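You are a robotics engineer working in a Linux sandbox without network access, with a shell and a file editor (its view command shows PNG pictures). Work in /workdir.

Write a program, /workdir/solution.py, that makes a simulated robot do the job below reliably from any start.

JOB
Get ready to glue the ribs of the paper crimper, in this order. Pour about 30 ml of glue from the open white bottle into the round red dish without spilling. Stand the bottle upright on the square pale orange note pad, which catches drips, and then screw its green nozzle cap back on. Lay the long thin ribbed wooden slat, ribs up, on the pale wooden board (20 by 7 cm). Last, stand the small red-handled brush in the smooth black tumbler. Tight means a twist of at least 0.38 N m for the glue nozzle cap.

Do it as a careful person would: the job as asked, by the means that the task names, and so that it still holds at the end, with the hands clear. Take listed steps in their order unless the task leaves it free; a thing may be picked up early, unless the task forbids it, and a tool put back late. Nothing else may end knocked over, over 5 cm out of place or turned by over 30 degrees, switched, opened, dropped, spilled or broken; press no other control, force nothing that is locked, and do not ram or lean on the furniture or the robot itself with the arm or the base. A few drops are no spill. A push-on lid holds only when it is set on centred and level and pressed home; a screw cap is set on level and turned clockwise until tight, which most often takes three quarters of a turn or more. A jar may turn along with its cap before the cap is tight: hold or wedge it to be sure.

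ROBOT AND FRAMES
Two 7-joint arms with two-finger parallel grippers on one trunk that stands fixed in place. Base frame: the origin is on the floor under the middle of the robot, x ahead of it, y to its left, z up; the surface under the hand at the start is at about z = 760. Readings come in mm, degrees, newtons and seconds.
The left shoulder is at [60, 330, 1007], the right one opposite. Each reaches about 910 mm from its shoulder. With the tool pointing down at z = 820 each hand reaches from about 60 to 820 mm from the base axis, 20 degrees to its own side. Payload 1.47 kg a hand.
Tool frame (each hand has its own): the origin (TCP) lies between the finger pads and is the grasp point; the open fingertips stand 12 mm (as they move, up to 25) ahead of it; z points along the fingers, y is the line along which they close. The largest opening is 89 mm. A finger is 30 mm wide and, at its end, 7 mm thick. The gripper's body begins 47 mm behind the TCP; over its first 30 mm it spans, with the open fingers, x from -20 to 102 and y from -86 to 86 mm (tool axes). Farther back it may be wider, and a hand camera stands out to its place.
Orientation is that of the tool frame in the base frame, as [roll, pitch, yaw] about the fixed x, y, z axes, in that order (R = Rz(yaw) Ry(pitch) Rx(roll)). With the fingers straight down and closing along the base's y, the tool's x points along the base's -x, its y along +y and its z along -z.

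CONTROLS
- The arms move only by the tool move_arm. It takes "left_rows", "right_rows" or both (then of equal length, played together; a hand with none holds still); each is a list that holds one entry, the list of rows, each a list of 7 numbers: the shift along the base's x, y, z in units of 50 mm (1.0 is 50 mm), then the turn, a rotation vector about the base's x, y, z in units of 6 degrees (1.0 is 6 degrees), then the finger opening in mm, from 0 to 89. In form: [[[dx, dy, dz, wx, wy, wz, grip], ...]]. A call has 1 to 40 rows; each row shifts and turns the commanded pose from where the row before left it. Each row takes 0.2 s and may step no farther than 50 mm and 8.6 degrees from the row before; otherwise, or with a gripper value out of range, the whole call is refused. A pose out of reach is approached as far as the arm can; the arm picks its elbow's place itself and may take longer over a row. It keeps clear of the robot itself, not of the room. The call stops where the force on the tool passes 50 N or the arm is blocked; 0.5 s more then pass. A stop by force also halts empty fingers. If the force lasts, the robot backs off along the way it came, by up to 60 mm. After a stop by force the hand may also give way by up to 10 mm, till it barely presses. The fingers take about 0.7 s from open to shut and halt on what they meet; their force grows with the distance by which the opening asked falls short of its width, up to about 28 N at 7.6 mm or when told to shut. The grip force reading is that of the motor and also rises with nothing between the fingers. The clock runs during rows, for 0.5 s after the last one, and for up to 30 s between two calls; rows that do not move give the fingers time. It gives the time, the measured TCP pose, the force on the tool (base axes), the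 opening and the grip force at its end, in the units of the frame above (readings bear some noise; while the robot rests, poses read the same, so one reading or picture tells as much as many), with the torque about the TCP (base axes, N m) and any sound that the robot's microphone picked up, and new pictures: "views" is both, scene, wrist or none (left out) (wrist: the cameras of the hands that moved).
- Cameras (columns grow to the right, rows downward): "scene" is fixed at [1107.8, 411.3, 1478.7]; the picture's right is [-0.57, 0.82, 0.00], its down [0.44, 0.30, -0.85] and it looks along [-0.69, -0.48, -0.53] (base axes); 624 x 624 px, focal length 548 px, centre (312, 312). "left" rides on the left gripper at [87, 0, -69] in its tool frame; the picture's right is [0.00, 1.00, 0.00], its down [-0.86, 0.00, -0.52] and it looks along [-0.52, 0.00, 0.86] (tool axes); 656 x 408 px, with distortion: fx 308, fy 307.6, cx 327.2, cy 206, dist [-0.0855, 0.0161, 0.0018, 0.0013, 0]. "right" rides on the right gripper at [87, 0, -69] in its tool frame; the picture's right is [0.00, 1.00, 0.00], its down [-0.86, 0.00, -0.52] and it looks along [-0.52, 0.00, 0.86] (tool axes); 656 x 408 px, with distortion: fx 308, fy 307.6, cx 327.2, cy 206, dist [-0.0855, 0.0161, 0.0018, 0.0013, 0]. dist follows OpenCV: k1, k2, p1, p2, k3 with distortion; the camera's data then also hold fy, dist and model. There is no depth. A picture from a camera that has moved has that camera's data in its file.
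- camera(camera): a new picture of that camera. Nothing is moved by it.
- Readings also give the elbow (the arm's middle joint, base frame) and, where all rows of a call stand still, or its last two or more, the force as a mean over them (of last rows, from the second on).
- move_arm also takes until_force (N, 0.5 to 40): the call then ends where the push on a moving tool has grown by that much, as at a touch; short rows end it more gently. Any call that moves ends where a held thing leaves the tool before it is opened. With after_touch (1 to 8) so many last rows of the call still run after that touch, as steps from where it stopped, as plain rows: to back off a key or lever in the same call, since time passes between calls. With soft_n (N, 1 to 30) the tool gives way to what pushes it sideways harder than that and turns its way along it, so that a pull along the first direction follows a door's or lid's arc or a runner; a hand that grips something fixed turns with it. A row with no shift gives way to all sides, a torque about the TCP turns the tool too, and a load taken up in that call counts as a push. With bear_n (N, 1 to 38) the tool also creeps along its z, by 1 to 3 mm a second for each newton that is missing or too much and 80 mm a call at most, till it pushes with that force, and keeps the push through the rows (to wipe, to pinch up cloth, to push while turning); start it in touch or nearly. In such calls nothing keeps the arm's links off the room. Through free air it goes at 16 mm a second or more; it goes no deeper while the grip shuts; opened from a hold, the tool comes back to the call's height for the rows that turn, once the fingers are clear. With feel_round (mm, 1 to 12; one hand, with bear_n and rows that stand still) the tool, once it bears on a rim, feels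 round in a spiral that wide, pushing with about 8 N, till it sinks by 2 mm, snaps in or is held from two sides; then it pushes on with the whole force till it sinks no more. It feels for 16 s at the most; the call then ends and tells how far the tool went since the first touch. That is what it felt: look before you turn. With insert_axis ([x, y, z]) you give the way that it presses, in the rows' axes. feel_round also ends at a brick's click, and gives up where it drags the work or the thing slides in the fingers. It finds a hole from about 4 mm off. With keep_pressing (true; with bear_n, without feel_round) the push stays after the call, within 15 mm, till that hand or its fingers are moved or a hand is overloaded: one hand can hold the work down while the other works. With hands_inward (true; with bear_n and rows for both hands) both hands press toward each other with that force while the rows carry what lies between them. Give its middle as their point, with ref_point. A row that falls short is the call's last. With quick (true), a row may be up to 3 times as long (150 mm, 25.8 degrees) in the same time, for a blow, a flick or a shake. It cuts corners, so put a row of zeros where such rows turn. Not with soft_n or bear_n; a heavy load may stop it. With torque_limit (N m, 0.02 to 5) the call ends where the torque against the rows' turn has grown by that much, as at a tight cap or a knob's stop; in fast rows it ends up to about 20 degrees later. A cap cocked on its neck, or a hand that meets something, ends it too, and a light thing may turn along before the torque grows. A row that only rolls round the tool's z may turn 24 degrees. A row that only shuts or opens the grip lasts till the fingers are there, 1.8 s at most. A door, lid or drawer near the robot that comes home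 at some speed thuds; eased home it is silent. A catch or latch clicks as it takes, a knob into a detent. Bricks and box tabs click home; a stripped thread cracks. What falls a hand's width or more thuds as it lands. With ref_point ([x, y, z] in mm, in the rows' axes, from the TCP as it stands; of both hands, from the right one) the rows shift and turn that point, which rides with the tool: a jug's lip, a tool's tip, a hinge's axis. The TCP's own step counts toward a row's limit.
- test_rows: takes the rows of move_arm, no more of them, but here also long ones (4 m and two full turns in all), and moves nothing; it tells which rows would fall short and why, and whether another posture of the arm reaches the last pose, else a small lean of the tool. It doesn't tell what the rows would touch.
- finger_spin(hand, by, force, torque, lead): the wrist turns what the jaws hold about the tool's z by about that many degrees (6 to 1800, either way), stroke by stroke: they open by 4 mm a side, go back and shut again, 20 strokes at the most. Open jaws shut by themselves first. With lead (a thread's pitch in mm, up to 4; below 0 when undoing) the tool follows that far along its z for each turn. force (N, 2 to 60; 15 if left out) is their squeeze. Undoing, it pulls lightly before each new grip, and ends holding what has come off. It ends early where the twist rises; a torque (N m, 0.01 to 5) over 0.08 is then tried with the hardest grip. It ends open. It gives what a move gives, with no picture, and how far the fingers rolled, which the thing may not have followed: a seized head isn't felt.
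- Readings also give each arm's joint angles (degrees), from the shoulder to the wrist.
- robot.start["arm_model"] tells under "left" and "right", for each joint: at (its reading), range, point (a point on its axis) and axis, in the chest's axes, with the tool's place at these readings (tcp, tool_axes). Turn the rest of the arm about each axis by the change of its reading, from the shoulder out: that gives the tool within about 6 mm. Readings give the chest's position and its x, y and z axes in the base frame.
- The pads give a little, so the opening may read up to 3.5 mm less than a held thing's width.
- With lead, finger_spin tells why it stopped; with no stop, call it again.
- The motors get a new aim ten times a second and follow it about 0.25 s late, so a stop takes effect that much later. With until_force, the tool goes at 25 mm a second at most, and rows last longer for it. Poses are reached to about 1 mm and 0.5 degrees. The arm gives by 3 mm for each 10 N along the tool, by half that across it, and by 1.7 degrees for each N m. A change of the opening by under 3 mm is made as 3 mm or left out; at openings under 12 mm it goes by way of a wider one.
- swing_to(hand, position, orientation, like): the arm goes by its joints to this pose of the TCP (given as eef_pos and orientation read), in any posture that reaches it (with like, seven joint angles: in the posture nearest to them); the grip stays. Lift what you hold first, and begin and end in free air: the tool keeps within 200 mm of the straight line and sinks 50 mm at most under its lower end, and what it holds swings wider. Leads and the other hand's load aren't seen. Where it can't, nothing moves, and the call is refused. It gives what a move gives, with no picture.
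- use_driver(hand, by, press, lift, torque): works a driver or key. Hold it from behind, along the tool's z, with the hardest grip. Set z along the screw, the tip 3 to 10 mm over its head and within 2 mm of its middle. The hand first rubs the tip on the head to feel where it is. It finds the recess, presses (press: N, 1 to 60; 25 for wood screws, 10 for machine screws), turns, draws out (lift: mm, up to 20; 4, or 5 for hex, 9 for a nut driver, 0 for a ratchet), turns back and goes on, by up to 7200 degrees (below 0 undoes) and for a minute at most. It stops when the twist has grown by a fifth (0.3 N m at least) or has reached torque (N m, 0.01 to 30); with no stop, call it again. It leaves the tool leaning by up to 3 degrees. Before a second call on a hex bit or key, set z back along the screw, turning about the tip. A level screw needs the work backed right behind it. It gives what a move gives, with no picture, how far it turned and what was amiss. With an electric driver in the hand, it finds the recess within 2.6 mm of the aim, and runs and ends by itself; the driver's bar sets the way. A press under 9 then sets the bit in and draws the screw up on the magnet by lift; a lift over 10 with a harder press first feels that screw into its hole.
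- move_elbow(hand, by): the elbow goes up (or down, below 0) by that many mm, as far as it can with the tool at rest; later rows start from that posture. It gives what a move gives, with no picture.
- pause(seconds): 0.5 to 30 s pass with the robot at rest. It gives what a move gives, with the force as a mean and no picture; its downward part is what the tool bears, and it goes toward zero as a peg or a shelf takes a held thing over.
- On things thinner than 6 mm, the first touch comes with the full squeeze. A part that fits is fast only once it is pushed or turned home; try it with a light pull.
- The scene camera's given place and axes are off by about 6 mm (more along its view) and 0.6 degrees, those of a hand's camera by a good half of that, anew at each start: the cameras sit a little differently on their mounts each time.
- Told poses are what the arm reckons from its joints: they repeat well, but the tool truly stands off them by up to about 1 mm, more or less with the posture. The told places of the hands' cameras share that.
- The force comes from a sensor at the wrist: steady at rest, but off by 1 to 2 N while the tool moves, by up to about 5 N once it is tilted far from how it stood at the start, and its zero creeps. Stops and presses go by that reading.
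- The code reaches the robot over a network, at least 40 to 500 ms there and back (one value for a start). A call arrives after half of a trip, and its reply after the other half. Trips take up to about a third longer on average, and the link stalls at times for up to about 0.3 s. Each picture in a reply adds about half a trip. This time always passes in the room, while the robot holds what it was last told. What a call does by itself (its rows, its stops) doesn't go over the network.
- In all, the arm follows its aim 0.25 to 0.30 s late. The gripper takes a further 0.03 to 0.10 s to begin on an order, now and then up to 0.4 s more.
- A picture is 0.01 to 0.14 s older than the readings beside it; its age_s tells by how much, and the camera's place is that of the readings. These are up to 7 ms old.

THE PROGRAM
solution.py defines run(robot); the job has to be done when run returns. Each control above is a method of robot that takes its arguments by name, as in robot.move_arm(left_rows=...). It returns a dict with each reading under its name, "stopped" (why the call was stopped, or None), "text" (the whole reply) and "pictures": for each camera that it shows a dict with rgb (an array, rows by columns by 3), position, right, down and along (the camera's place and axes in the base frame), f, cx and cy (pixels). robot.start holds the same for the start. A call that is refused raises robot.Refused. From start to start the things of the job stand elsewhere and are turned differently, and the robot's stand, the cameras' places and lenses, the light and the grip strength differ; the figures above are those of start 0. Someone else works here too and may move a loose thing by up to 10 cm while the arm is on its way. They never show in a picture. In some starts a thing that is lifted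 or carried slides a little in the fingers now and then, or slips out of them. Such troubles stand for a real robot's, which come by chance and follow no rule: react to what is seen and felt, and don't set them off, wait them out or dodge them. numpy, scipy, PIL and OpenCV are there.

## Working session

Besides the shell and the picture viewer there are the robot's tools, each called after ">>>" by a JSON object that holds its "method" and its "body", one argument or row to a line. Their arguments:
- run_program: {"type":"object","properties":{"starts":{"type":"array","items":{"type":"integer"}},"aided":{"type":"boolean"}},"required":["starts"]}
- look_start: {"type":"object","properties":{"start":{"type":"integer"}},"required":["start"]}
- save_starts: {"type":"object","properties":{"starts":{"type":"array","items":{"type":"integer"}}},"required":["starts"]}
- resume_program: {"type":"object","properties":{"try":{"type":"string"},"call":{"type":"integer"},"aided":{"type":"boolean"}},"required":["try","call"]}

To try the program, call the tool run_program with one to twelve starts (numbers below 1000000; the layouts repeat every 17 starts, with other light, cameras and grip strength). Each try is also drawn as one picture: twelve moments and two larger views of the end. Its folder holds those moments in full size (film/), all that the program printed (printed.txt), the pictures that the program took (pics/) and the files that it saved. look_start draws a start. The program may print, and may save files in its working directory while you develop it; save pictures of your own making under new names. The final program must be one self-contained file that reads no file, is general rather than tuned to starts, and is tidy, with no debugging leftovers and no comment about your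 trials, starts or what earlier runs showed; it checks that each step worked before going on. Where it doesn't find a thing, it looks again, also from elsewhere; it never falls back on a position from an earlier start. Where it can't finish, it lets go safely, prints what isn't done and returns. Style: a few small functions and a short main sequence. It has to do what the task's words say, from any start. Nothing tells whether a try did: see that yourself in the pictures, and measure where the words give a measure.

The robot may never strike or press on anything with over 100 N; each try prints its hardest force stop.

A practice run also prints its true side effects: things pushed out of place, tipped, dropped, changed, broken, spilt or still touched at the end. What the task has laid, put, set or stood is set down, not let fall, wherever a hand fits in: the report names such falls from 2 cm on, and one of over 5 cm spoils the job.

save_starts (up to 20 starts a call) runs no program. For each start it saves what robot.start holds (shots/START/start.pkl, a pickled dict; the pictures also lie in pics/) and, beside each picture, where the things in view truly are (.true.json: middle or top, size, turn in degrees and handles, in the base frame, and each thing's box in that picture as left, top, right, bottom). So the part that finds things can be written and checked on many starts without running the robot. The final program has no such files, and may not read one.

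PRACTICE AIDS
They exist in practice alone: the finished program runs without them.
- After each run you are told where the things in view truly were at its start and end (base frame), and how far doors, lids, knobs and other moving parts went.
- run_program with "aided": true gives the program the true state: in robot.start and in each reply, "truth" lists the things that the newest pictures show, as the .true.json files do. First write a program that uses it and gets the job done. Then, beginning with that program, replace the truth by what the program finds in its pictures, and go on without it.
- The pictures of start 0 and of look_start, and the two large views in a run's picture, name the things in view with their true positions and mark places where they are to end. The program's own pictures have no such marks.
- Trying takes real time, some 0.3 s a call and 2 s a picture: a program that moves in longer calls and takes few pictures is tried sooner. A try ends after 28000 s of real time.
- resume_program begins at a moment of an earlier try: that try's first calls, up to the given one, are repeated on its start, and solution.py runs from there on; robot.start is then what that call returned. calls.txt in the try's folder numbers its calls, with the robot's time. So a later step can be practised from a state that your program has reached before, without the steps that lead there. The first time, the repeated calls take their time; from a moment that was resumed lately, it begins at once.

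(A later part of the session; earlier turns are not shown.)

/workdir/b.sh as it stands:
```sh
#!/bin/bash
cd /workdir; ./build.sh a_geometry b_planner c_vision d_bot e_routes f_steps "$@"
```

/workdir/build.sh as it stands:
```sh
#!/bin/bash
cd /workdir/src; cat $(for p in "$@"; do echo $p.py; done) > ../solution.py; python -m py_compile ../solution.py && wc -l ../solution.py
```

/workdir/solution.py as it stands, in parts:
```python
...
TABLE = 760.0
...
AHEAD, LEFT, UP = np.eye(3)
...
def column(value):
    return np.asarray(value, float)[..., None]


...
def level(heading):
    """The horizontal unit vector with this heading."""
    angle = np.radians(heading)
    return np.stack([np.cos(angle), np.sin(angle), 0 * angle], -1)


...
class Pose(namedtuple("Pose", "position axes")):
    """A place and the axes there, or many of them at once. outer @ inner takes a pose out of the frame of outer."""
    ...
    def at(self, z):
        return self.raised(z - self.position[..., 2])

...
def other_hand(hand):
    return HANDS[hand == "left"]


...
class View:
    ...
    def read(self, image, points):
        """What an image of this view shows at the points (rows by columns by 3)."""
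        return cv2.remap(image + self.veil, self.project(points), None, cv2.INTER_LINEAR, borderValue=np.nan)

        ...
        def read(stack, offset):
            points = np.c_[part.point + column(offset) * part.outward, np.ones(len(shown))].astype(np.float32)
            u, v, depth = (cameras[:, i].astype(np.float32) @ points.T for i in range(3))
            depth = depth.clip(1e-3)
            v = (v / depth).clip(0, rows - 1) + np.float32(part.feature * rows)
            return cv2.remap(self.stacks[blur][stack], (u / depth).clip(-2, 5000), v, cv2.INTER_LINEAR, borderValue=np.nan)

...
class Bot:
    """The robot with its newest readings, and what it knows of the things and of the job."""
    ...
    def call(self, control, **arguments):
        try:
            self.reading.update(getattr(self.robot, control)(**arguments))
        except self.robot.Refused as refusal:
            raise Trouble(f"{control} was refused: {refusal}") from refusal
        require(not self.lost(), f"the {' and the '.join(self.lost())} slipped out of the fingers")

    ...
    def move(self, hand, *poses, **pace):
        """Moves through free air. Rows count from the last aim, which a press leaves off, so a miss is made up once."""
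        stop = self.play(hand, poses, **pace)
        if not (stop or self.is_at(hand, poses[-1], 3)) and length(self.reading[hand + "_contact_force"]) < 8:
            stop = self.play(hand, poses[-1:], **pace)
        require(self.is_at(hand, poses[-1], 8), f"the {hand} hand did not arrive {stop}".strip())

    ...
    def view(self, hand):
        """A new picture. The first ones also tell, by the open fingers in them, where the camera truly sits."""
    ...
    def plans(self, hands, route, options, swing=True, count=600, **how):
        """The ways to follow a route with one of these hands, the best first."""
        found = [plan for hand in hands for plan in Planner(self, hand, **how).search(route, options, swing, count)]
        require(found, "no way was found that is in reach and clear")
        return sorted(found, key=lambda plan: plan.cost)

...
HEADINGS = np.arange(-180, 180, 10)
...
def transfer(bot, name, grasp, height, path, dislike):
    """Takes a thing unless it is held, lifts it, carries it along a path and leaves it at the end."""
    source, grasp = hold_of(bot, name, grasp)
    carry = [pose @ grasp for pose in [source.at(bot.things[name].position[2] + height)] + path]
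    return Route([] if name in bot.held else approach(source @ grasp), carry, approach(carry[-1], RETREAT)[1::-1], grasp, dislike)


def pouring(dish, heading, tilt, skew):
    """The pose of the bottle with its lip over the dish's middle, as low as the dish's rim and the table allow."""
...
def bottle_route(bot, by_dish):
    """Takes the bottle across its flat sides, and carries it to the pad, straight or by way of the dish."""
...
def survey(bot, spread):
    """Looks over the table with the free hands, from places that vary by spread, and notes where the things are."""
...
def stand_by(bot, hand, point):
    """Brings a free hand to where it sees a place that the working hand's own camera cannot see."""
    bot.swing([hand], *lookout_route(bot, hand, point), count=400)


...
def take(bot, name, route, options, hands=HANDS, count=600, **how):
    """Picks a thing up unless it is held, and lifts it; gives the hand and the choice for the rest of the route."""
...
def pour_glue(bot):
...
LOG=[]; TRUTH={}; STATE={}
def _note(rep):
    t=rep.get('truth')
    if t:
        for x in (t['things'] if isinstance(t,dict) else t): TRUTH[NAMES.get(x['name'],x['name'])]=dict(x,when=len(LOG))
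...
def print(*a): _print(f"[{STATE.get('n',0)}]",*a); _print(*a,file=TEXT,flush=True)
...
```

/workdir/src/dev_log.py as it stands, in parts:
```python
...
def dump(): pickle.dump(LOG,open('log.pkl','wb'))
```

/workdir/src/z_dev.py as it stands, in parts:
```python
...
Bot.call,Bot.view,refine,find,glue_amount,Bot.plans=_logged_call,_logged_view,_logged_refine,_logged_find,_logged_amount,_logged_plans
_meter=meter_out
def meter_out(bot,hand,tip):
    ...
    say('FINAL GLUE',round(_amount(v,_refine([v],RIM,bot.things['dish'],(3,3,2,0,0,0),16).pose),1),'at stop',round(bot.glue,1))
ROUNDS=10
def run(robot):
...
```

```bash
cd /workdir; cat > src/x8.py <<'E'

POUR=True
meter_out=_meter
def stand_bottle(bot): pass
def run(robot):
    bot=Bot(robot); STATE['bot']=bot; _note(robot.start)
    survey(bot,0)
    try:
        if POUR: pour_glue(bot)
        else: take(bot,'bottle',*bottle_route(bot,True),count=1500,into='dish')
        print('reading',bot.glue)
        def route(way,spout,far):
            d=bot.things['dish']; at=Pose(d.position+column(far)*level(way)+90*UP,d.axes); g=bot.held['bottle'].grasp
            return transfer(bot,'bottle',None,200,[pouring(at,spout,0,g.heading).at(TABLE+200)]+[pouring(at,spout,t,g.heading) for t in (55,80,105,135)],0)
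        p=bot.plans([bot.held['bottle'].hand],route,{'way':HEADINGS,'spout':HEADINGS,'far':[130,160]},swing=False,handled='bottle',count=2000)[0]
        R=route(**p.choice).carry
        bot.move(p.hand,*R[:3],step=25,turn=6)
        if POUR:
            helper=other_hand(p.hand); stand_by(bot,helper,bot.things['dish'].position); bot.view(helper)
        bot.move(p.hand,*R[3:],turn=3)
        bot.call('pause',seconds=25); bot.view(p.hand)
    except Trouble as e: print(e)
    pickle.dump(LOG,open('log.pkl','wb'))
E
./b.sh z_dev x8; python -c "import ast;ast.parse(open('solution.py').read())"
```

```text
1452 ../solution.py
```

>>> {"method": "run_program", "body": {
  "starts": [211,214,219,204],
  "aided": true
}}

```text
start 211: the program ran to its end; ended at 167 s after 108 calls; force stops 0; side effects: glue bottle tipped; spilled 74 ml or g; glue bottle is still touched; something was spilt; picture: runs/035_start211/film.png
truly, at the start (base frame, mm): white glue bottle middle [572.0, 70.0, 823.0], turned 149.0 degrees; glue dish middle [370.0, 119.0, 783.0], turned -156.0 degrees; sticky notes middle [370.0, -70.0, 765.0], turned -21.0 degrees; three-rib crimper slat middle [785.0, -90.0, 763.0], turned -166.0 degrees; scrap board middle [594.0, -129.0, 766.0], turned -89.0 degrees; glue brush middle [423.0, -242.0, 765.0], turned 133.0 degrees; black tumbler middle [727.0, 94.0, 823.0], turned 51.0 degrees
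truly, at the end (base frame, mm): white glue bottle middle [464.0, 40.0, 962.0], turned -51.0 degrees; glue dish middle [370.0, 119.0, 783.0], turned -156.0 degrees; sticky notes middle [370.0, -70.0, 765.0], turned -21.0 degrees; three-rib crimper slat middle [785.0, -90.0, 763.0], turned -166.0 degrees; scrap board middle [594.0, -129.0, 766.0], turned -89.0 degrees; glue brush middle [423.0, -242.0, 765.0], turned 133.0 degrees; black tumbler middle [727.0, 94.0, 823.0], turned 51.0 degrees; glue nozzle cap middle [460.0, -50.0, 783.0], turned 90.0 degrees; stapler arm middle [585.0, 272.0, 801.0], turned to -0.0 degrees (shut 0.0, open 9.0); stapler middle [585.0, 270.0, 776.0], turned 98.0 degrees; glue stick cap middle [480.0, 480.0, 842.0], turned 90.0 degrees; glue stick middle [480.0, 480.0, 804.0], turned 90.0 degrees; binder clip handle middle [661.0, 361.0, 779.0], turned to -0.0 degrees (shut 0.0, open 42.0); binder clip middle [664.0, 362.0, 767.0], turned 110.0 degrees; bone folder middle [390.0, 530.0, 763.0], turned 90.0 degrees; eraser middle [690.0, 220.0, 766.0], turned 120.0 degrees
truly, parts that move: stapler arm turns from 0 (shut) to 9 (open) degrees: -0 at the start, -0 to -0 on the way, -0 at the end; binder clip handle turns from 0 (shut) to 42 (open) degrees: -0 at the start, -0 to -0 on the way, -0 at the end; binder clip handle turns from 0 (shut) to 42 (open) degrees: -0 at the start, -0 to -0 on the way, -0 at the end; spring clamp arm turns from 0 (shut) to 36 (open) degrees: -0 at the start, -0 to -0 on the way, -0 at the end; binder clip handle turns from 0 (shut) to 42 (open) degrees: -0 at the start, -0 to -0 on the way, -0 at the end
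[102] reading 29.033342667415553

start 214: the program ran to its end; ended at 182 s after 120 calls; force stops 0; side effects: glue bottle tipped; spilled 49 ml or g; glue bottle is still touched; something was spilt; picture: runs/035_start214/film.png
truly, at the start (base frame, mm): white glue bottle middle [718.0, -1.0, 823.0], turned -176.0 degrees; glue dish middle [438.0, 88.0, 783.0], turned 172.0 degrees; sticky notes middle [302.0, 9.0, 765.0], turned 30.0 degrees; three-rib crimper slat middle [695.0, -120.0, 762.0], turned -8.0 degrees; scrap board middle [531.0, -286.0, 766.0], turned -132.0 degrees; glue brush middle [302.0, -125.0, 765.0], turned 14.0 degrees; black tumbler middle [565.0, 100.0, 823.0], turned -70.0 degrees; glue nozzle cap middle [410.0, -50.0, 783.0], turned 90.0 degrees
truly, at the end (base frame, mm): white glue bottle middle [323.0, 206.0, 962.0], turned 45.0 degrees; glue dish middle [438.0, 88.0, 783.0], turned 172.0 degrees; sticky notes middle [302.0, 9.0, 765.0], turned 30.0 degrees; three-rib crimper slat middle [695.0, -120.0, 762.0], turned -8.0 degrees; scrap board middle [531.0, -286.0, 766.0], turned -132.0 degrees; glue brush middle [302.0, -125.0, 765.0], turned 14.0 degrees; black tumbler middle [565.0, 100.0, 823.0], turned -70.0 degrees; glue nozzle cap middle [410.0, -50.0, 783.0], turned 90.0 degrees; stapler arm middle [535.0, 272.0, 801.0], turned to -0.0 degrees (shut 0.0, open 9.0); stapler middle [535.0, 270.0, 776.0], turned 98.0 degrees; glue stick middle [430.0, 480.0, 804.0], turned 90.0 degrees; eraser middle [640.0, 220.0, 766.0], turned 120.0 degrees; bone folder middle [340.0, 530.0, 763.0], turned 90.0 degrees; binder clip handle middle [611.0, 361.0, 779.0], turned to -0.0 degrees (shut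 0.0, open 42.0); binder clip middle [614.0, 362.0, 767.0], turned 110.0 degrees; binder clip handle middle [655.0, 332.0, 779.0], turned to -0.0 degrees (shut 0.0, open 42.0)
truly, parts that move: stapler arm turns from 0 (shut) to 9 (open) degrees: -0 at the start, -0 to -0 on the way, -0 at the end; binder clip handle turns from 0 (shut) to 42 (open) degrees: -0 at the start, -0 to -0 on the way, -0 at the end; binder clip handle turns from 0 (shut) to 42 (open) degrees: -0 at the start, -0 to -0 on the way, -0 at the end; left glasses arm turns from 0 (shut) to 72 (open) degrees: 0 at the start, 0 to 0 on the way, 0 at the end; spring clamp arm turns from 0 (shut) to 36 (open) degrees: -0 at the start, -0 to -0 on the way, -0 at the end; binder clip handle turns from 0 (shut) to 42 (open) degrees: -0 at the start, -0 to -0 on the way, -0 at the end
[114] reading 29.033342667415553

start 219: the program ran to its end; ended at 171 s after 123 calls; force stops 0; side effects: glue bottle tipped; glue bottle is still touched; picture: runs/035_start219/film.png
truly, at the start (base frame, mm): white glue bottle middle [695.0, -51.0, 823.0], turned -56.0 degrees; glue dish middle [345.0, 28.0, 783.0], turned -94.0 degrees; sticky notes middle [490.0, 210.0, 765.0], turned 122.0 degrees; three-rib crimper slat middle [725.0, -251.0, 762.0], turned 95.0 degrees; scrap board middle [650.0, -241.0, 766.0], turned 93.0 degrees; glue brush middle [488.0, -206.0, 765.0], turned 123.0 degrees; black tumbler middle [552.0, 11.0, 823.0], turned 79.0 degrees; stapler arm middle [585.0, 222.0, 801.0], turned to -0.0 degrees (shut 0.0, open 9.0); glue nozzle cap middle [460.0, -100.0, 783.0], turned 90.0 degrees; stapler middle [585.0, 220.0, 776.0], turned 98.0 degrees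; glue stick cap middle [480.0, 430.0, 842.0], turned 90.0 degrees; glue stick middle [480.0, 430.0, 804.0], turned 90.0 degrees
truly, at the end (base frame, mm): white glue bottle middle [503.0, 104.0, 930.0], turned 36.0 degrees; glue dish middle [345.0, 28.0, 783.0], turned -94.0 degrees; sticky notes middle [490.0, 210.0, 765.0], turned 122.0 degrees; three-rib crimper slat middle [725.0, -251.0, 762.0], turned 95.0 degrees; scrap board middle [650.0, -241.0, 766.0], turned 93.0 degrees; glue brush middle [488.0, -206.0, 765.0], turned 123.0 degrees; black tumbler middle [552.0, 11.0, 823.0], turned 79.0 degrees; stapler arm middle [585.0, 222.0, 801.0], turned to -0.0 degrees (shut 0.0, open 9.0); stapler middle [585.0, 220.0, 776.0], turned 98.0 degrees; eraser middle [690.0, 170.0, 766.0], turned 120.0 degrees; glue nozzle cap middle [460.0, -100.0, 783.0], turned 90.0 degrees; binder clip handle middle [662.0, 311.0, 779.0], turned to -0.0 degrees (shut 0.0, open 42.0); binder clip middle [664.0, 312.0, 767.0], turned 110.0 degrees; binder clip handle middle [705.0, 282.0, 779.0], turned to -0.0 degrees (shut 0.0, open 42.0); binder clip middle [704.0, 284.0, 767.0], turned -170.0 degrees
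truly, parts that move: stapler arm turns from 0 (shut) to 9 (open) degrees: -0 at the start, -0 to -0 on the way, -0 at the end; binder clip handle turns from 0 (shut) to 42 (open) degrees: -0 at the start, -0 to -0 on the way, -0 at the end; binder clip handle turns from 0 (shut) to 42 (open) degrees: -0 at the start, -0 to -0 on the way, -0 at the end; left glasses arm turns from 0 (shut) to 72 (open) degrees: 0 at the start, 0 to 0 on the way, 0 at the end; spring clamp arm turns from 0 (shut) to 36 (open) degrees: -0 at the start, -0 to -0 on the way, -0 at the end; binder clip handle turns from 0 (shut) to 42 (open) degrees: -0 at the start, -0 to -0 on the way, -0 at the end
[118] reading 29.940634625772297
[123] the right hand did not arrive

start 204: the program ran to its end; ended at 168 s after 100 calls; force stops 0; side effects: glue bottle tipped; spilled 76 ml or g; glue bottle is still touched; something was spilt; picture: runs/035_start204/film.png
truly, at the start (base frame, mm): white glue bottle middle [504.0, 28.0, 823.0], turned -41.0 degrees; glue dish middle [281.0, 25.0, 783.0], turned 44.0 degrees; sticky notes middle [420.0, 133.0, 765.0], turned 2.0 degrees; three-rib crimper slat middle [708.0, -301.0, 762.0], turned 87.0 degrees; scrap board middle [561.0, -150.0, 766.0], turned 101.0 degrees; glue brush middle [276.0, -163.0, 765.0], turned -72.0 degrees; black tumbler middle [413.0, 241.0, 823.0], turned 23.0 degrees; glue nozzle cap middle [410.0, -50.0, 783.0], turned 90.0 degrees; stapler arm middle [535.0, 272.0, 801.0], turned to -0.0 degrees (shut 0.0, open 9.0); stapler middle [535.0, 270.0, 776.0], turned 98.0 degrees
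truly, at the end (base frame, mm): white glue bottle middle [393.0, -97.0, 959.0], turned 98.0 degrees; glue dish middle [281.0, 25.0, 783.0], turned 44.0 degrees; sticky notes middle [420.0, 133.0, 765.0], turned 2.0 degrees; three-rib crimper slat middle [708.0, -301.0, 762.0], turned 87.0 degrees; scrap board middle [561.0, -150.0, 766.0], turned 101.0 degrees; glue brush middle [276.0, -163.0, 765.0], turned -72.0 degrees; black tumbler middle [413.0, 241.0, 823.0], turned 23.0 degrees; glue nozzle cap middle [410.0, -50.0, 783.0], turned 90.0 degrees; stapler arm middle [535.0, 272.0, 801.0], turned to -0.0 degrees (shut 0.0, open 9.0); stapler middle [535.0, 270.0, 776.0], turned 98.0 degrees; eraser middle [640.0, 220.0, 766.0], turned 120.0 degrees; glue stick cap middle [430.0, 480.0, 842.0], turned 90.0 degrees; glue stick middle [430.0, 480.0, 804.0], turned 90.0 degrees; bone folder middle [340.0, 530.0, 763.0], turned 90.0 degrees
truly, parts that move: stapler arm turns from 0 (shut) to 9 (open) degrees: -0 at the start, -0 to -0 on the way, -0 at the end; binder clip handle turns from 0 (shut) to 42 (open) degrees: -0 at the start, -0 to -0 on the way, -0 at the end; binder clip handle turns from 0 (shut) to 42 (open) degrees: -0 at the start, -0 to -0 on the way, -0 at the end; left glasses arm turns from 0 (shut) to 72 (open) degrees: 0 at the start, 0 to 0 on the way, 0 at the end; binder clip handle turns from 0 (shut) to 42 (open) degrees: -0 at the start, -0 to -0 on the way, -0 at the end; spring clamp arm turns from 0 (shut) to 36 (open) degrees: -0 at the start, -0 to -0 on the way, -0 at the end
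[94] reading 29.940634625772297
```

```bash
cd /workdir; sed -i 's/^POUR=True/POUR=False/' src/x8.py; ./b.sh z_dev x8; tail -8 runs/035_start219/log.txt | cut -c1-250; tail -5 runs/035_start219/calls.txt | cut -c1-300
```

```text
1452 ../solution.py
[108 t= 138.9] glue 27.2 tilt 96.9 rim 0.40 [346.5, 28.5, 761.0] 94
[110 t= 140.2] glue 28.1 tilt 97.3 rim 0.37 [346.8, 28.2, 761.2] 95
[112 t= 141.5] glue 29.9 tilt 97.8 rim 0.35 [346.2, 28.2, 761.2] 95
[114 t= 142.8] glue 29.9 tilt 98.3 rim 0.35 [346.3, 28.4, 760.8] 96
reading 29.940634625772297
[118 t= 153.2]  plan 0.0 right {'way': 50, 'spout': 140, 'far': 160} [1.0, 57.0, 64.0, 70.0, -6.0, 115.0, -122.0]
[119 t= 160.8] stand_by/swing plan 1.9 left {'heading': -90, 'pitch': 60, 'distance': 470} [59.0, -80.0, -61.0, 149.0, -5.0, 65.0, -69.0]
the right hand did not arrive
119 160.8 s move_arm
120 163.3 s swing_to
121 163.5 s camera
122 170.1 s move_arm
123 171.0 s move_arm
```

>>> {"method": "run_program", "body": {
  "starts": [211,214,204],
  "aided": true
}}

```text
start 211: the program ran to its end; ended at 65 s after 29 calls; force stops 0; side effects: none; picture: runs/036_start211/film.png
truly, at the start (base frame, mm): white glue bottle middle [572.0, 70.0, 823.0], turned 149.0 degrees; glue dish middle [370.0, 119.0, 783.0], turned -156.0 degrees; sticky notes middle [370.0, -70.0, 765.0], turned -21.0 degrees; three-rib crimper slat middle [785.0, -90.0, 763.0], turned -166.0 degrees; scrap board middle [594.0, -129.0, 766.0], turned -89.0 degrees; glue brush middle [423.0, -242.0, 765.0], turned 133.0 degrees; black tumbler middle [727.0, 94.0, 823.0], turned 51.0 degrees
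truly, at the end (base frame, mm): white glue bottle middle [571.0, 70.0, 823.0], turned 147.0 degrees; glue dish middle [370.0, 119.0, 783.0], turned -156.0 degrees; sticky notes middle [370.0, -70.0, 765.0], turned -21.0 degrees; three-rib crimper slat middle [785.0, -90.0, 763.0], turned -166.0 degrees; scrap board middle [594.0, -129.0, 766.0], turned -89.0 degrees; glue brush middle [423.0, -242.0, 765.0], turned 133.0 degrees; black tumbler middle [727.0, 94.0, 823.0], turned 51.0 degrees; glue nozzle cap middle [460.0, -50.0, 783.0], turned 90.0 degrees; stapler arm middle [585.0, 272.0, 801.0], turned to -0.0 degrees (shut 0.0, open 9.0); eraser middle [690.0, 220.0, 766.0], turned 120.0 degrees; stapler middle [585.0, 270.0, 776.0], turned 98.0 degrees; glue stick cap middle [480.0, 480.0, 842.0], turned 90.0 degrees; binder clip handle middle [705.0, 332.0, 779.0], turned to -0.0 degrees (shut 0.0, open 42.0); binder clip middle [704.0, 334.0, 767.0], turned -170.0 degrees; binder clip handle middle [661.0, 361.0, 779.0], turned to -0.0 degrees (shut 0.0, open 42.0); glue stick middle [480.0, 480.0, 804.0], turned 90.0 degrees
truly, parts that move: stapler arm turns from 0 (shut) to 9 (open) degrees: -0 at the start, -0 to -0 on the way, -0 at the end; binder clip handle turns from 0 (shut) to 42 (open) degrees: -0 at the start, -0 to -0 on the way, -0 at the end; binder clip handle turns from 0 (shut) to 42 (open) degrees: -0 at the start, -0 to -0 on the way, -0 at the end; spring clamp arm turns from 0 (shut) to 36 (open) degrees: -0 at the start, -0 to -0 on the way, -0 at the end; binder clip handle turns from 0 (shut) to 42 (open) degrees: -0 at the start, -0 to -0 on the way, -0 at the end
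[29] the bottle slipped out of the fingers

start 214: the program ran to its end; ended at 108 s after 33 calls; force stops 0; side effects: glue bottle tipped; spilled 80 ml or g; glue bottle is still touched; something was spilt; picture: runs/036_start214/film.png
truly, at the start (base frame, mm): white glue bottle middle [718.0, -1.0, 823.0], turned -176.0 degrees; glue dish middle [438.0, 88.0, 783.0], turned 172.0 degrees; sticky notes middle [302.0, 9.0, 765.0], turned 30.0 degrees; three-rib crimper slat middle [695.0, -120.0, 762.0], turned -8.0 degrees; scrap board middle [531.0, -286.0, 766.0], turned -132.0 degrees; glue brush middle [302.0, -125.0, 765.0], turned 14.0 degrees; black tumbler middle [565.0, 100.0, 823.0], turned -70.0 degrees; glue nozzle cap middle [410.0, -50.0, 783.0], turned 90.0 degrees
truly, at the end (base frame, mm): white glue bottle middle [386.0, 220.0, 961.0], turned 66.0 degrees; glue dish middle [438.0, 88.0, 783.0], turned 172.0 degrees; sticky notes middle [302.0, 9.0, 765.0], turned 30.0 degrees; three-rib crimper slat middle [695.0, -120.0, 762.0], turned -8.0 degrees; scrap board middle [531.0, -286.0, 766.0], turned -132.0 degrees; glue brush middle [302.0, -125.0, 765.0], turned 14.0 degrees; black tumbler middle [565.0, 100.0, 823.0], turned -70.0 degrees; eraser middle [640.0, 220.0, 766.0], turned 120.0 degrees; glue nozzle cap middle [410.0, -50.0, 783.0], turned 90.0 degrees; binder clip handle middle [611.0, 361.0, 779.0], turned to -0.0 degrees (shut 0.0, open 42.0); binder clip middle [614.0, 362.0, 767.0], turned 110.0 degrees; binder clip handle middle [655.0, 332.0, 779.0], turned to -0.0 degrees (shut 0.0, open 42.0); binder clip middle [654.0, 334.0, 767.0], turned -170.0 degrees; finished prop bag middle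 [500.0, -600.0, 783.0]
truly, parts that move: stapler arm turns from 0 (shut) to 9 (open) degrees: -0 at the start, -0 to -0 on the way, -0 at the end; binder clip handle turns from 0 (shut) to 42 (open) degrees: -0 at the start, -0 to -0 on the way, -0 at the end; binder clip handle turns from 0 (shut) to 42 (open) degrees: -0 at the start, -0 to -0 on the way, -0 at the end; left glasses arm turns from 0 (shut) to 72 (open) degrees: 0 at the start, 0 to 0 on the way, 0 at the end; spring clamp arm turns from 0 (shut) to 36 (open) degrees: -0 at the start, -0 to -0 on the way, -0 at the end; binder clip handle turns from 0 (shut) to 42 (open) degrees: -0 at the start, -0 to -0 on the way, -0 at the end
[29] reading 0.0

start 204: the program ran to its end; ended at 106 s after 33 calls; force stops 0; side effects: glue bottle tipped; spilled 104 ml or g; glue bottle is still touched; something was spilt; picture: runs/036_start204/film.png
truly, at the start (base frame, mm): white glue bottle middle [504.0, 28.0, 823.0], turned -41.0 degrees; glue dish middle [281.0, 25.0, 783.0], turned 44.0 degrees; sticky notes middle [420.0, 133.0, 765.0], turned 2.0 degrees; three-rib crimper slat middle [708.0, -301.0, 762.0], turned 87.0 degrees; scrap board middle [561.0, -150.0, 766.0], turned 101.0 degrees; glue brush middle [276.0, -163.0, 765.0], turned -72.0 degrees; black tumbler middle [413.0, 241.0, 823.0], turned 23.0 degrees; glue nozzle cap middle [410.0, -50.0, 783.0], turned 90.0 degrees; stapler arm middle [535.0, 272.0, 801.0], turned to -0.0 degrees (shut 0.0, open 9.0); stapler middle [535.0, 270.0, 776.0], turned 98.0 degrees
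truly, at the end (base frame, mm): white glue bottle middle [416.0, -111.0, 964.0], turned 95.0 degrees; glue dish middle [281.0, 25.0, 783.0], turned 44.0 degrees; sticky notes middle [420.0, 133.0, 765.0], turned 2.0 degrees; three-rib crimper slat middle [708.0, -301.0, 762.0], turned 87.0 degrees; scrap board middle [561.0, -150.0, 766.0], turned 101.0 degrees; glue brush middle [276.0, -163.0, 765.0], turned -72.0 degrees; black tumbler middle [413.0, 241.0, 823.0], turned 23.0 degrees; glue nozzle cap middle [410.0, -50.0, 783.0], turned 90.0 degrees; glue stick cap middle [430.0, 480.0, 842.0], turned 90.0 degrees; glue stick middle [430.0, 480.0, 804.0], turned 90.0 degrees; bone folder middle [340.0, 530.0, 763.0], turned 90.0 degrees; yardstick middle [270.0, 650.0, 761.0], turned 90.0 degrees; spring clamp arm middle [382.0, 699.0, 773.0], turned to -0.0 degrees (shut 0.0, open 36.0); spring clamp middle [413.0, 695.0, 773.0], turned 90.0 degrees; stapler arm middle [535.0, 272.0, 801.0], turned to -0.0 degrees (shut 0.0, open 9.0); stapler middle [535.0, 270.0, 776.0], turned 98.0 degrees
truly, parts that move: stapler arm turns from 0 (shut) to 9 (open) degrees: -0 at the start, -0 to -0 on the way, -0 at the end; binder clip handle turns from 0 (shut) to 42 (open) degrees: -0 at the start, -0 to -0 on the way, -0 at the end; binder clip handle turns from 0 (shut) to 42 (open) degrees: -0 at the start, -0 to -0 on the way, -0 at the end; left glasses arm turns from 0 (shut) to 72 (open) degrees: 0 at the start, 0 to 0 on the way, 0 at the end; binder clip handle turns from 0 (shut) to 42 (open) degrees: -0 at the start, -0 to -0 on the way, -0 at the end; spring clamp arm turns from 0 (shut) to 36 (open) degrees: -0 at the start, -0 to -0 on the way, -0 at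 the end
[29] reading 0.0
```

```bash
cd /workdir; python - <<'E'
s=open('src/z_dev.py').read()
a=s.index('_meter=meter_out'); b=s.index('ROUNDS=10')
open('src/z_dev.py','w').write(s[:a]+s[b:])
E
sed -i '/^meter_out=_meter/d' src/x8.py; rm -f dev/g5.pkl; ./b.sh z_dev
```

```text
1425 ../solution.py
```

>>> {"method": "run_program", "body": {
  "starts": [221,222,223,224],
  "aided": true
}}

```text
start 221: the program ran to its end; ended at 1078 s after 491 calls; force stops 0; side effects: none; picture: runs/037_start221/film.png
truly, at the start (base frame, mm): white glue bottle middle [504.0, 28.0, 823.0], turned -41.0 degrees; glue dish middle [281.0, 25.0, 783.0], turned 44.0 degrees; sticky notes middle [420.0, 133.0, 765.0], turned 2.0 degrees; three-rib crimper slat middle [708.0, -301.0, 762.0], turned 87.0 degrees; scrap board middle [561.0, -150.0, 766.0], turned 101.0 degrees; glue brush middle [276.0, -163.0, 765.0], turned -72.0 degrees; black tumbler middle [413.0, 241.0, 823.0], turned 23.0 degrees; glue nozzle cap middle [410.0, -50.0, 783.0], turned 90.0 degrees; stapler arm middle [535.0, 272.0, 801.0], turned to -0.0 degrees (shut 0.0, open 9.0)
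truly, at the end (base frame, mm): white glue bottle middle [422.0, 137.0, 833.0], turned -74.0 degrees; glue dish middle [281.0, 25.0, 783.0], turned 44.0 degrees; sticky notes middle [420.0, 133.0, 765.0], turned 2.0 degrees; three-rib crimper slat middle [562.0, -148.0, 774.0], turned -79.0 degrees; scrap board middle [561.0, -150.0, 766.0], turned 101.0 degrees; glue brush middle [428.0, 255.0, 847.0], turned 68.0 degrees; black tumbler middle [416.0, 245.0, 823.0], turned 26.0 degrees; glue stick cap middle [430.0, 480.0, 842.0], turned 90.0 degrees; glue stick middle [430.0, 480.0, 804.0], turned 90.0 degrees; finished prop bag middle [500.0, -600.0, 783.0]; spring clamp arm middle [382.0, 699.0, 773.0], turned to -0.0 degrees (shut 0.0, open 36.0); spring clamp middle [413.0, 695.0, 773.0], turned 90.0 degrees; glue nozzle cap middle [422.0, 137.0, 907.0], turned -172.0 degrees; stapler arm middle [535.0, 272.0, 801.0], turned to -0.0 degrees (shut 0.0, open 9.0); stapler middle [535.0, 270.0, 776.0], turned 98.0 degrees; binder clip handle middle [611.0, 361.0, 779.0], turned to -0.0 degrees (shut 0.0, open 42.0)
truly, parts that move: stapler arm turns from 0 (shut) to 9 (open) degrees: -0 at the start, -0 to -0 on the way, -0 at the end; binder clip handle turns from 0 (shut) to 42 (open) degrees: -0 at the start, -0 to -0 on the way, -0 at the end; binder clip handle turns from 0 (shut) to 42 (open) degrees: -0 at the start, -0 to -0 on the way, -0 at the end; left glasses arm turns from 0 (shut) to 72 (open) degrees: 0 at the start, 0 to 0 on the way, 0 at the end; spring clamp arm turns from 0 (shut) to 36 (open) degrees: -0 at the start, -0 to -0 on the way, -0 at the end; binder clip handle turns from 0 (shut) to 42 (open) degrees: -0 at the start, -0 to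 -0 on the way, -0 at the end
[277] Beginning again: the left hand met something too soon.
[310] Beginning again: the left hand met something too soon.
[315] Putting the brush back: no way was found that is in reach and clear.
[341] Beginning again: the left hand met something too soon.
[346] Putting the brush back: no way was found that is in reach and clear.
[374] Beginning again: the left hand met something too soon.
[379] Putting the brush back: no way was found that is in reach and clear.
[405] Beginning again: the left hand met something too soon.
[410] Putting the brush back: no way was found that is in reach and clear.
[436] Beginning again: the left hand met something too soon.
[441] Putting the brush back: no way was found that is in reach and clear.
[467] Beginning again: the left hand met something too soon.
[472] Putting the brush back: no way was found that is in reach and clear.
[476] Putting the brush back: no way was found that is in reach and clear.
[491] Not done: the last look over the table

start 222: the program ran to its end; ended at 579 s after 344 calls; force stops 0; side effects: none; picture: runs/037_start222/film.png
truly, at the start (base frame, mm): white glue bottle middle [512.0, 51.0, 823.0], turned -71.0 degrees; glue dish middle [390.0, 359.0, 783.0], turned -168.0 degrees; sticky notes middle [358.0, 28.0, 765.0], turned 13.0 degrees; three-rib crimper slat middle [626.0, -251.0, 762.0], turned -100.0 degrees; scrap board middle [460.0, -284.0, 766.0], turned 17.0 degrees; glue brush middle [282.0, -240.0, 765.0], turned 78.0 degrees; black tumbler middle [716.0, 84.0, 823.0], turned 50.0 degrees; glue nozzle cap middle [410.0, -50.0, 783.0], turned 90.0 degrees; stapler arm middle [535.0, 272.0, 801.0], turned to -0.0 degrees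 (shut 0.0, open 9.0)
truly, at the end (base frame, mm): white glue bottle middle [355.0, 28.0, 833.0], turned 80.0 degrees; glue dish middle [390.0, 359.0, 783.0], turned -168.0 degrees; sticky notes middle [358.0, 29.0, 765.0], turned 13.0 degrees; three-rib crimper slat middle [459.0, -281.0, 774.0], turned -163.0 degrees; scrap board middle [460.0, -284.0, 766.0], turned 17.0 degrees; glue brush middle [725.0, 97.0, 846.0], turned 57.0 degrees; black tumbler middle [716.0, 84.0, 823.0], turned 50.0 degrees; glue stick cap middle [430.0, 480.0, 842.0], turned 90.0 degrees; glue stick middle [430.0, 480.0, 804.0], turned 90.0 degrees; bone folder middle [340.0, 530.0, 763.0], turned 90.0 degrees; finished prop bag middle [500.0, -600.0, 783.0]; yardstick middle [270.0, 650.0, 761.0], turned 90.0 degrees; spring clamp arm middle [382.0, 699.0, 773.0], turned to -0.0 degrees (shut 0.0, open 36.0); spring clamp middle [413.0, 695.0, 773.0], turned 90.0 degrees; stapler arm middle [535.0, 272.0, 801.0], turned to -0.0 degrees (shut 0.0, open 9.0); stapler middle [535.0, 270.0, 776.0], turned 98.0 degrees
truly, parts that move: stapler arm turns from 0 (shut) to 9 (open) degrees: -0 at the start, -0 to -0 on the way, -0 at the end; binder clip handle turns from 0 (shut) to 42 (open) degrees: -0 at the start, -0 to -0 on the way, -0 at the end; binder clip handle turns from 0 (shut) to 42 (open) degrees: -0 at the start, -0 to -0 on the way, -0 at the end; spring clamp arm turns from 0 (shut) to 36 (open) degrees: -0 at the start, -0 to -0 on the way, -0 at the end; binder clip handle turns from 0 (shut) to 42 (open) degrees: -0 at the start, -0 to -0 on the way, -0 at the end
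[272] Beginning again: the brush is not where it was.
[344] Done, with about 32 ml of glue in the dish.

start 223: the program ran to its end; ended at 795 s after 418 calls; force stops 0; side effects: tumbler tipped; tumbler was pushed out of place; picture: runs/037_start223/film.png
truly, at the start (base frame, mm): white glue bottle middle [696.0, 71.0, 823.0], turned 165.0 degrees; glue dish middle [310.0, 55.0, 783.0], turned -45.0 degrees; sticky notes middle [356.0, -150.0, 765.0], turned -145.0 degrees; three-rib crimper slat middle [642.0, -54.0, 762.0], turned 169.0 degrees; scrap board middle [602.0, -236.0, 766.0], turned 78.0 degrees; glue brush middle [409.0, -345.0, 765.0], turned 140.0 degrees; black tumbler middle [510.0, 76.0, 823.0], turned 175.0 degrees; glue nozzle cap middle [460.0, -50.0, 783.0], turned 90.0 degrees; stapler arm middle [585.0, 272.0, 801.0], turned to -0.0 degrees (shut 0.0, open 9.0); stapler middle [585.0, 270.0, 776.0], turned 98.0 degrees
truly, at the end (base frame, mm): white glue bottle middle [355.0, -146.0, 833.0], turned 88.0 degrees; glue dish middle [310.0, 55.0, 783.0], turned -45.0 degrees; sticky notes middle [356.0, -150.0, 765.0], turned -145.0 degrees; three-rib crimper slat middle [603.0, -232.0, 774.0], turned 78.0 degrees; scrap board middle [602.0, -236.0, 766.0], turned 78.0 degrees; glue brush middle [453.0, -380.0, 765.0], turned 140.0 degrees; black tumbler middle [508.0, 187.0, 795.0], turned -176.0 degrees; glue stick cap middle [480.0, 480.0, 842.0], turned 90.0 degrees; glue stick middle [480.0, 480.0, 804.0], turned 90.0 degrees; bone folder middle [390.0, 530.0, 763.0], turned 90.0 degrees; yardstick middle [320.0, 650.0, 761.0], turned 90.0 degrees; spring clamp arm middle [432.0, 699.0, 773.0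], turned to -0.0 degrees (shut 0.0, open 36.0); finished prop bag middle [550.0, -600.0, 783.0]; spring clamp middle [463.0, 695.0, 773.0], turned 90.0 degrees; glue nozzle cap middle [355.0, -146.0, 907.0], turned -163.0 degrees
truly, parts that move: stapler arm turns from 0 (shut) to 9 (open) degrees: -0 at the start, -0 to -0 on the way, -0 at the end; binder clip handle turns from 0 (shut) to 42 (open) degrees: -0 at the start, -0 to -0 on the way, -0 at the end; binder clip handle turns from 0 (shut) to 42 (open) degrees: -0 at the start, -0 to -0 on the way, -0 at the end; spring clamp arm turns from 0 (shut) to 36 (open) degrees: -0 at the start, -0 to -0 on the way, -0 at the end; left glasses arm turns from 0 (shut) to 72 (open) degrees: 0 at the start, 0 to 0 on the way, 0 at the end; binder clip handle turns from 0 (shut) to 42 (open) degrees: -0 at the start, -0 to -0 on the way, -0 at the end
[274] Beginning again: the tumbler is not where it was.
[291] Beginning again: the upturned slat was not found.
[295] Putting the brush back: no way was found that is in reach and clear.
[310] Beginning again: the upturned slat was not found.
[314] Putting the brush back: no way was found that is in reach and clear.
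[329] Beginning again: the tumbler is not where it was.
[334] Putting the brush back: no way was found that is in reach and clear.
[351] Beginning again: the tumbler is not where it was.
[356] Putting the brush back: no way was found that is in reach and clear.
[375] Beginning again: the upturned slat was not found.
[406] Beginning again: the tumbler was not found.
[418] Not done: stand the brush in the tumbler

start 224: the program ran to its end; ended at 659 s after 334 calls; force stops 0; side effects: none; picture: runs/037_start224/film.png
truly, at the start (base frame, mm): white glue bottle middle [763.0, 146.0, 823.0], turned -82.0 degrees; glue dish middle [456.0, 304.0, 783.0], turned -159.0 degrees; sticky notes middle [455.0, 165.0, 765.0], turned -6.0 degrees; three-rib crimper slat middle [731.0, -294.0, 762.0], turned -100.0 degrees; scrap board middle [610.0, -298.0, 766.0], turned 89.0 degrees; glue brush middle [519.0, -258.0, 765.0], turned 106.0 degrees; black tumbler middle [586.0, -121.0, 823.0], turned 169.0 degrees; glue stick cap middle [480.0, 430.0, 842.0], turned 90.0 degrees; stapler arm middle [585.0, 222.0, 801.0], turned to -0.0 degrees (shut 0.0, open 9.0); glue nozzle cap middle [460.0, -100.0, 783.0], turned 90.0 degrees
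truly, at the end (base frame, mm): white glue bottle middle [456.0, 164.0, 833.0], turned -63.0 degrees; glue dish middle [456.0, 304.0, 783.0], turned -159.0 degrees; sticky notes middle [455.0, 165.0, 765.0], turned -6.0 degrees; three-rib crimper slat middle [609.0, -320.0, 774.0], turned -91.0 degrees; scrap board middle [610.0, -298.0, 766.0], turned 89.0 degrees; glue brush middle [582.0, -137.0, 847.0], turned -107.0 degrees; black tumbler middle [586.0, -121.0, 823.0], turned 169.0 degrees; glue stick cap middle [480.0, 430.0, 842.0], turned 90.0 degrees; glue stick middle [480.0, 430.0, 804.0], turned 90.0 degrees; bone folder middle [390.0, 480.0, 763.0], turned 90.0 degrees; yardstick middle [320.0, 600.0, 761.0], turned 90.0 degrees; spring clamp arm middle [432.0, 649.0, 773.0], turned to -0.0 degrees (shut 0.0, open 36.0); spring clamp middle [463.0, 645.0, 773.0], turned 90.0 degrees; glue nozzle cap middle [456.0, 164.0, 907.0], turned -170.0 degrees; finished prop bag middle [550.0, -650.0, 783.0]
truly, parts that move: stapler arm turns from 0 (shut) to 9 (open) degrees: -0 at the start, -0 to -0 on the way, -0 at the end; binder clip handle turns from 0 (shut) to 42 (open) degrees: -0 at the start, -0 to -0 on the way, -0 at the end; binder clip handle turns from 0 (shut) to 42 (open) degrees: -0 at the start, -0 to -0 on the way, -0 at the end; left glasses arm turns from 0 (shut) to 72 (open) degrees: 0 at the start, 0 to 0 on the way, 0 at the end; spring clamp arm turns from 0 (shut) to 36 (open) degrees: -0 at the start, -0 to -0 on the way, -0 at the end; binder clip handle turns from 0 (shut) to 42 (open) degrees: -0 at the start, -0 to -0 on the way, -0 at the end
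[262] Beginning again: the brush slipped out of the fingers.
[334] Done, with about 31 ml of glue in the dish.
```

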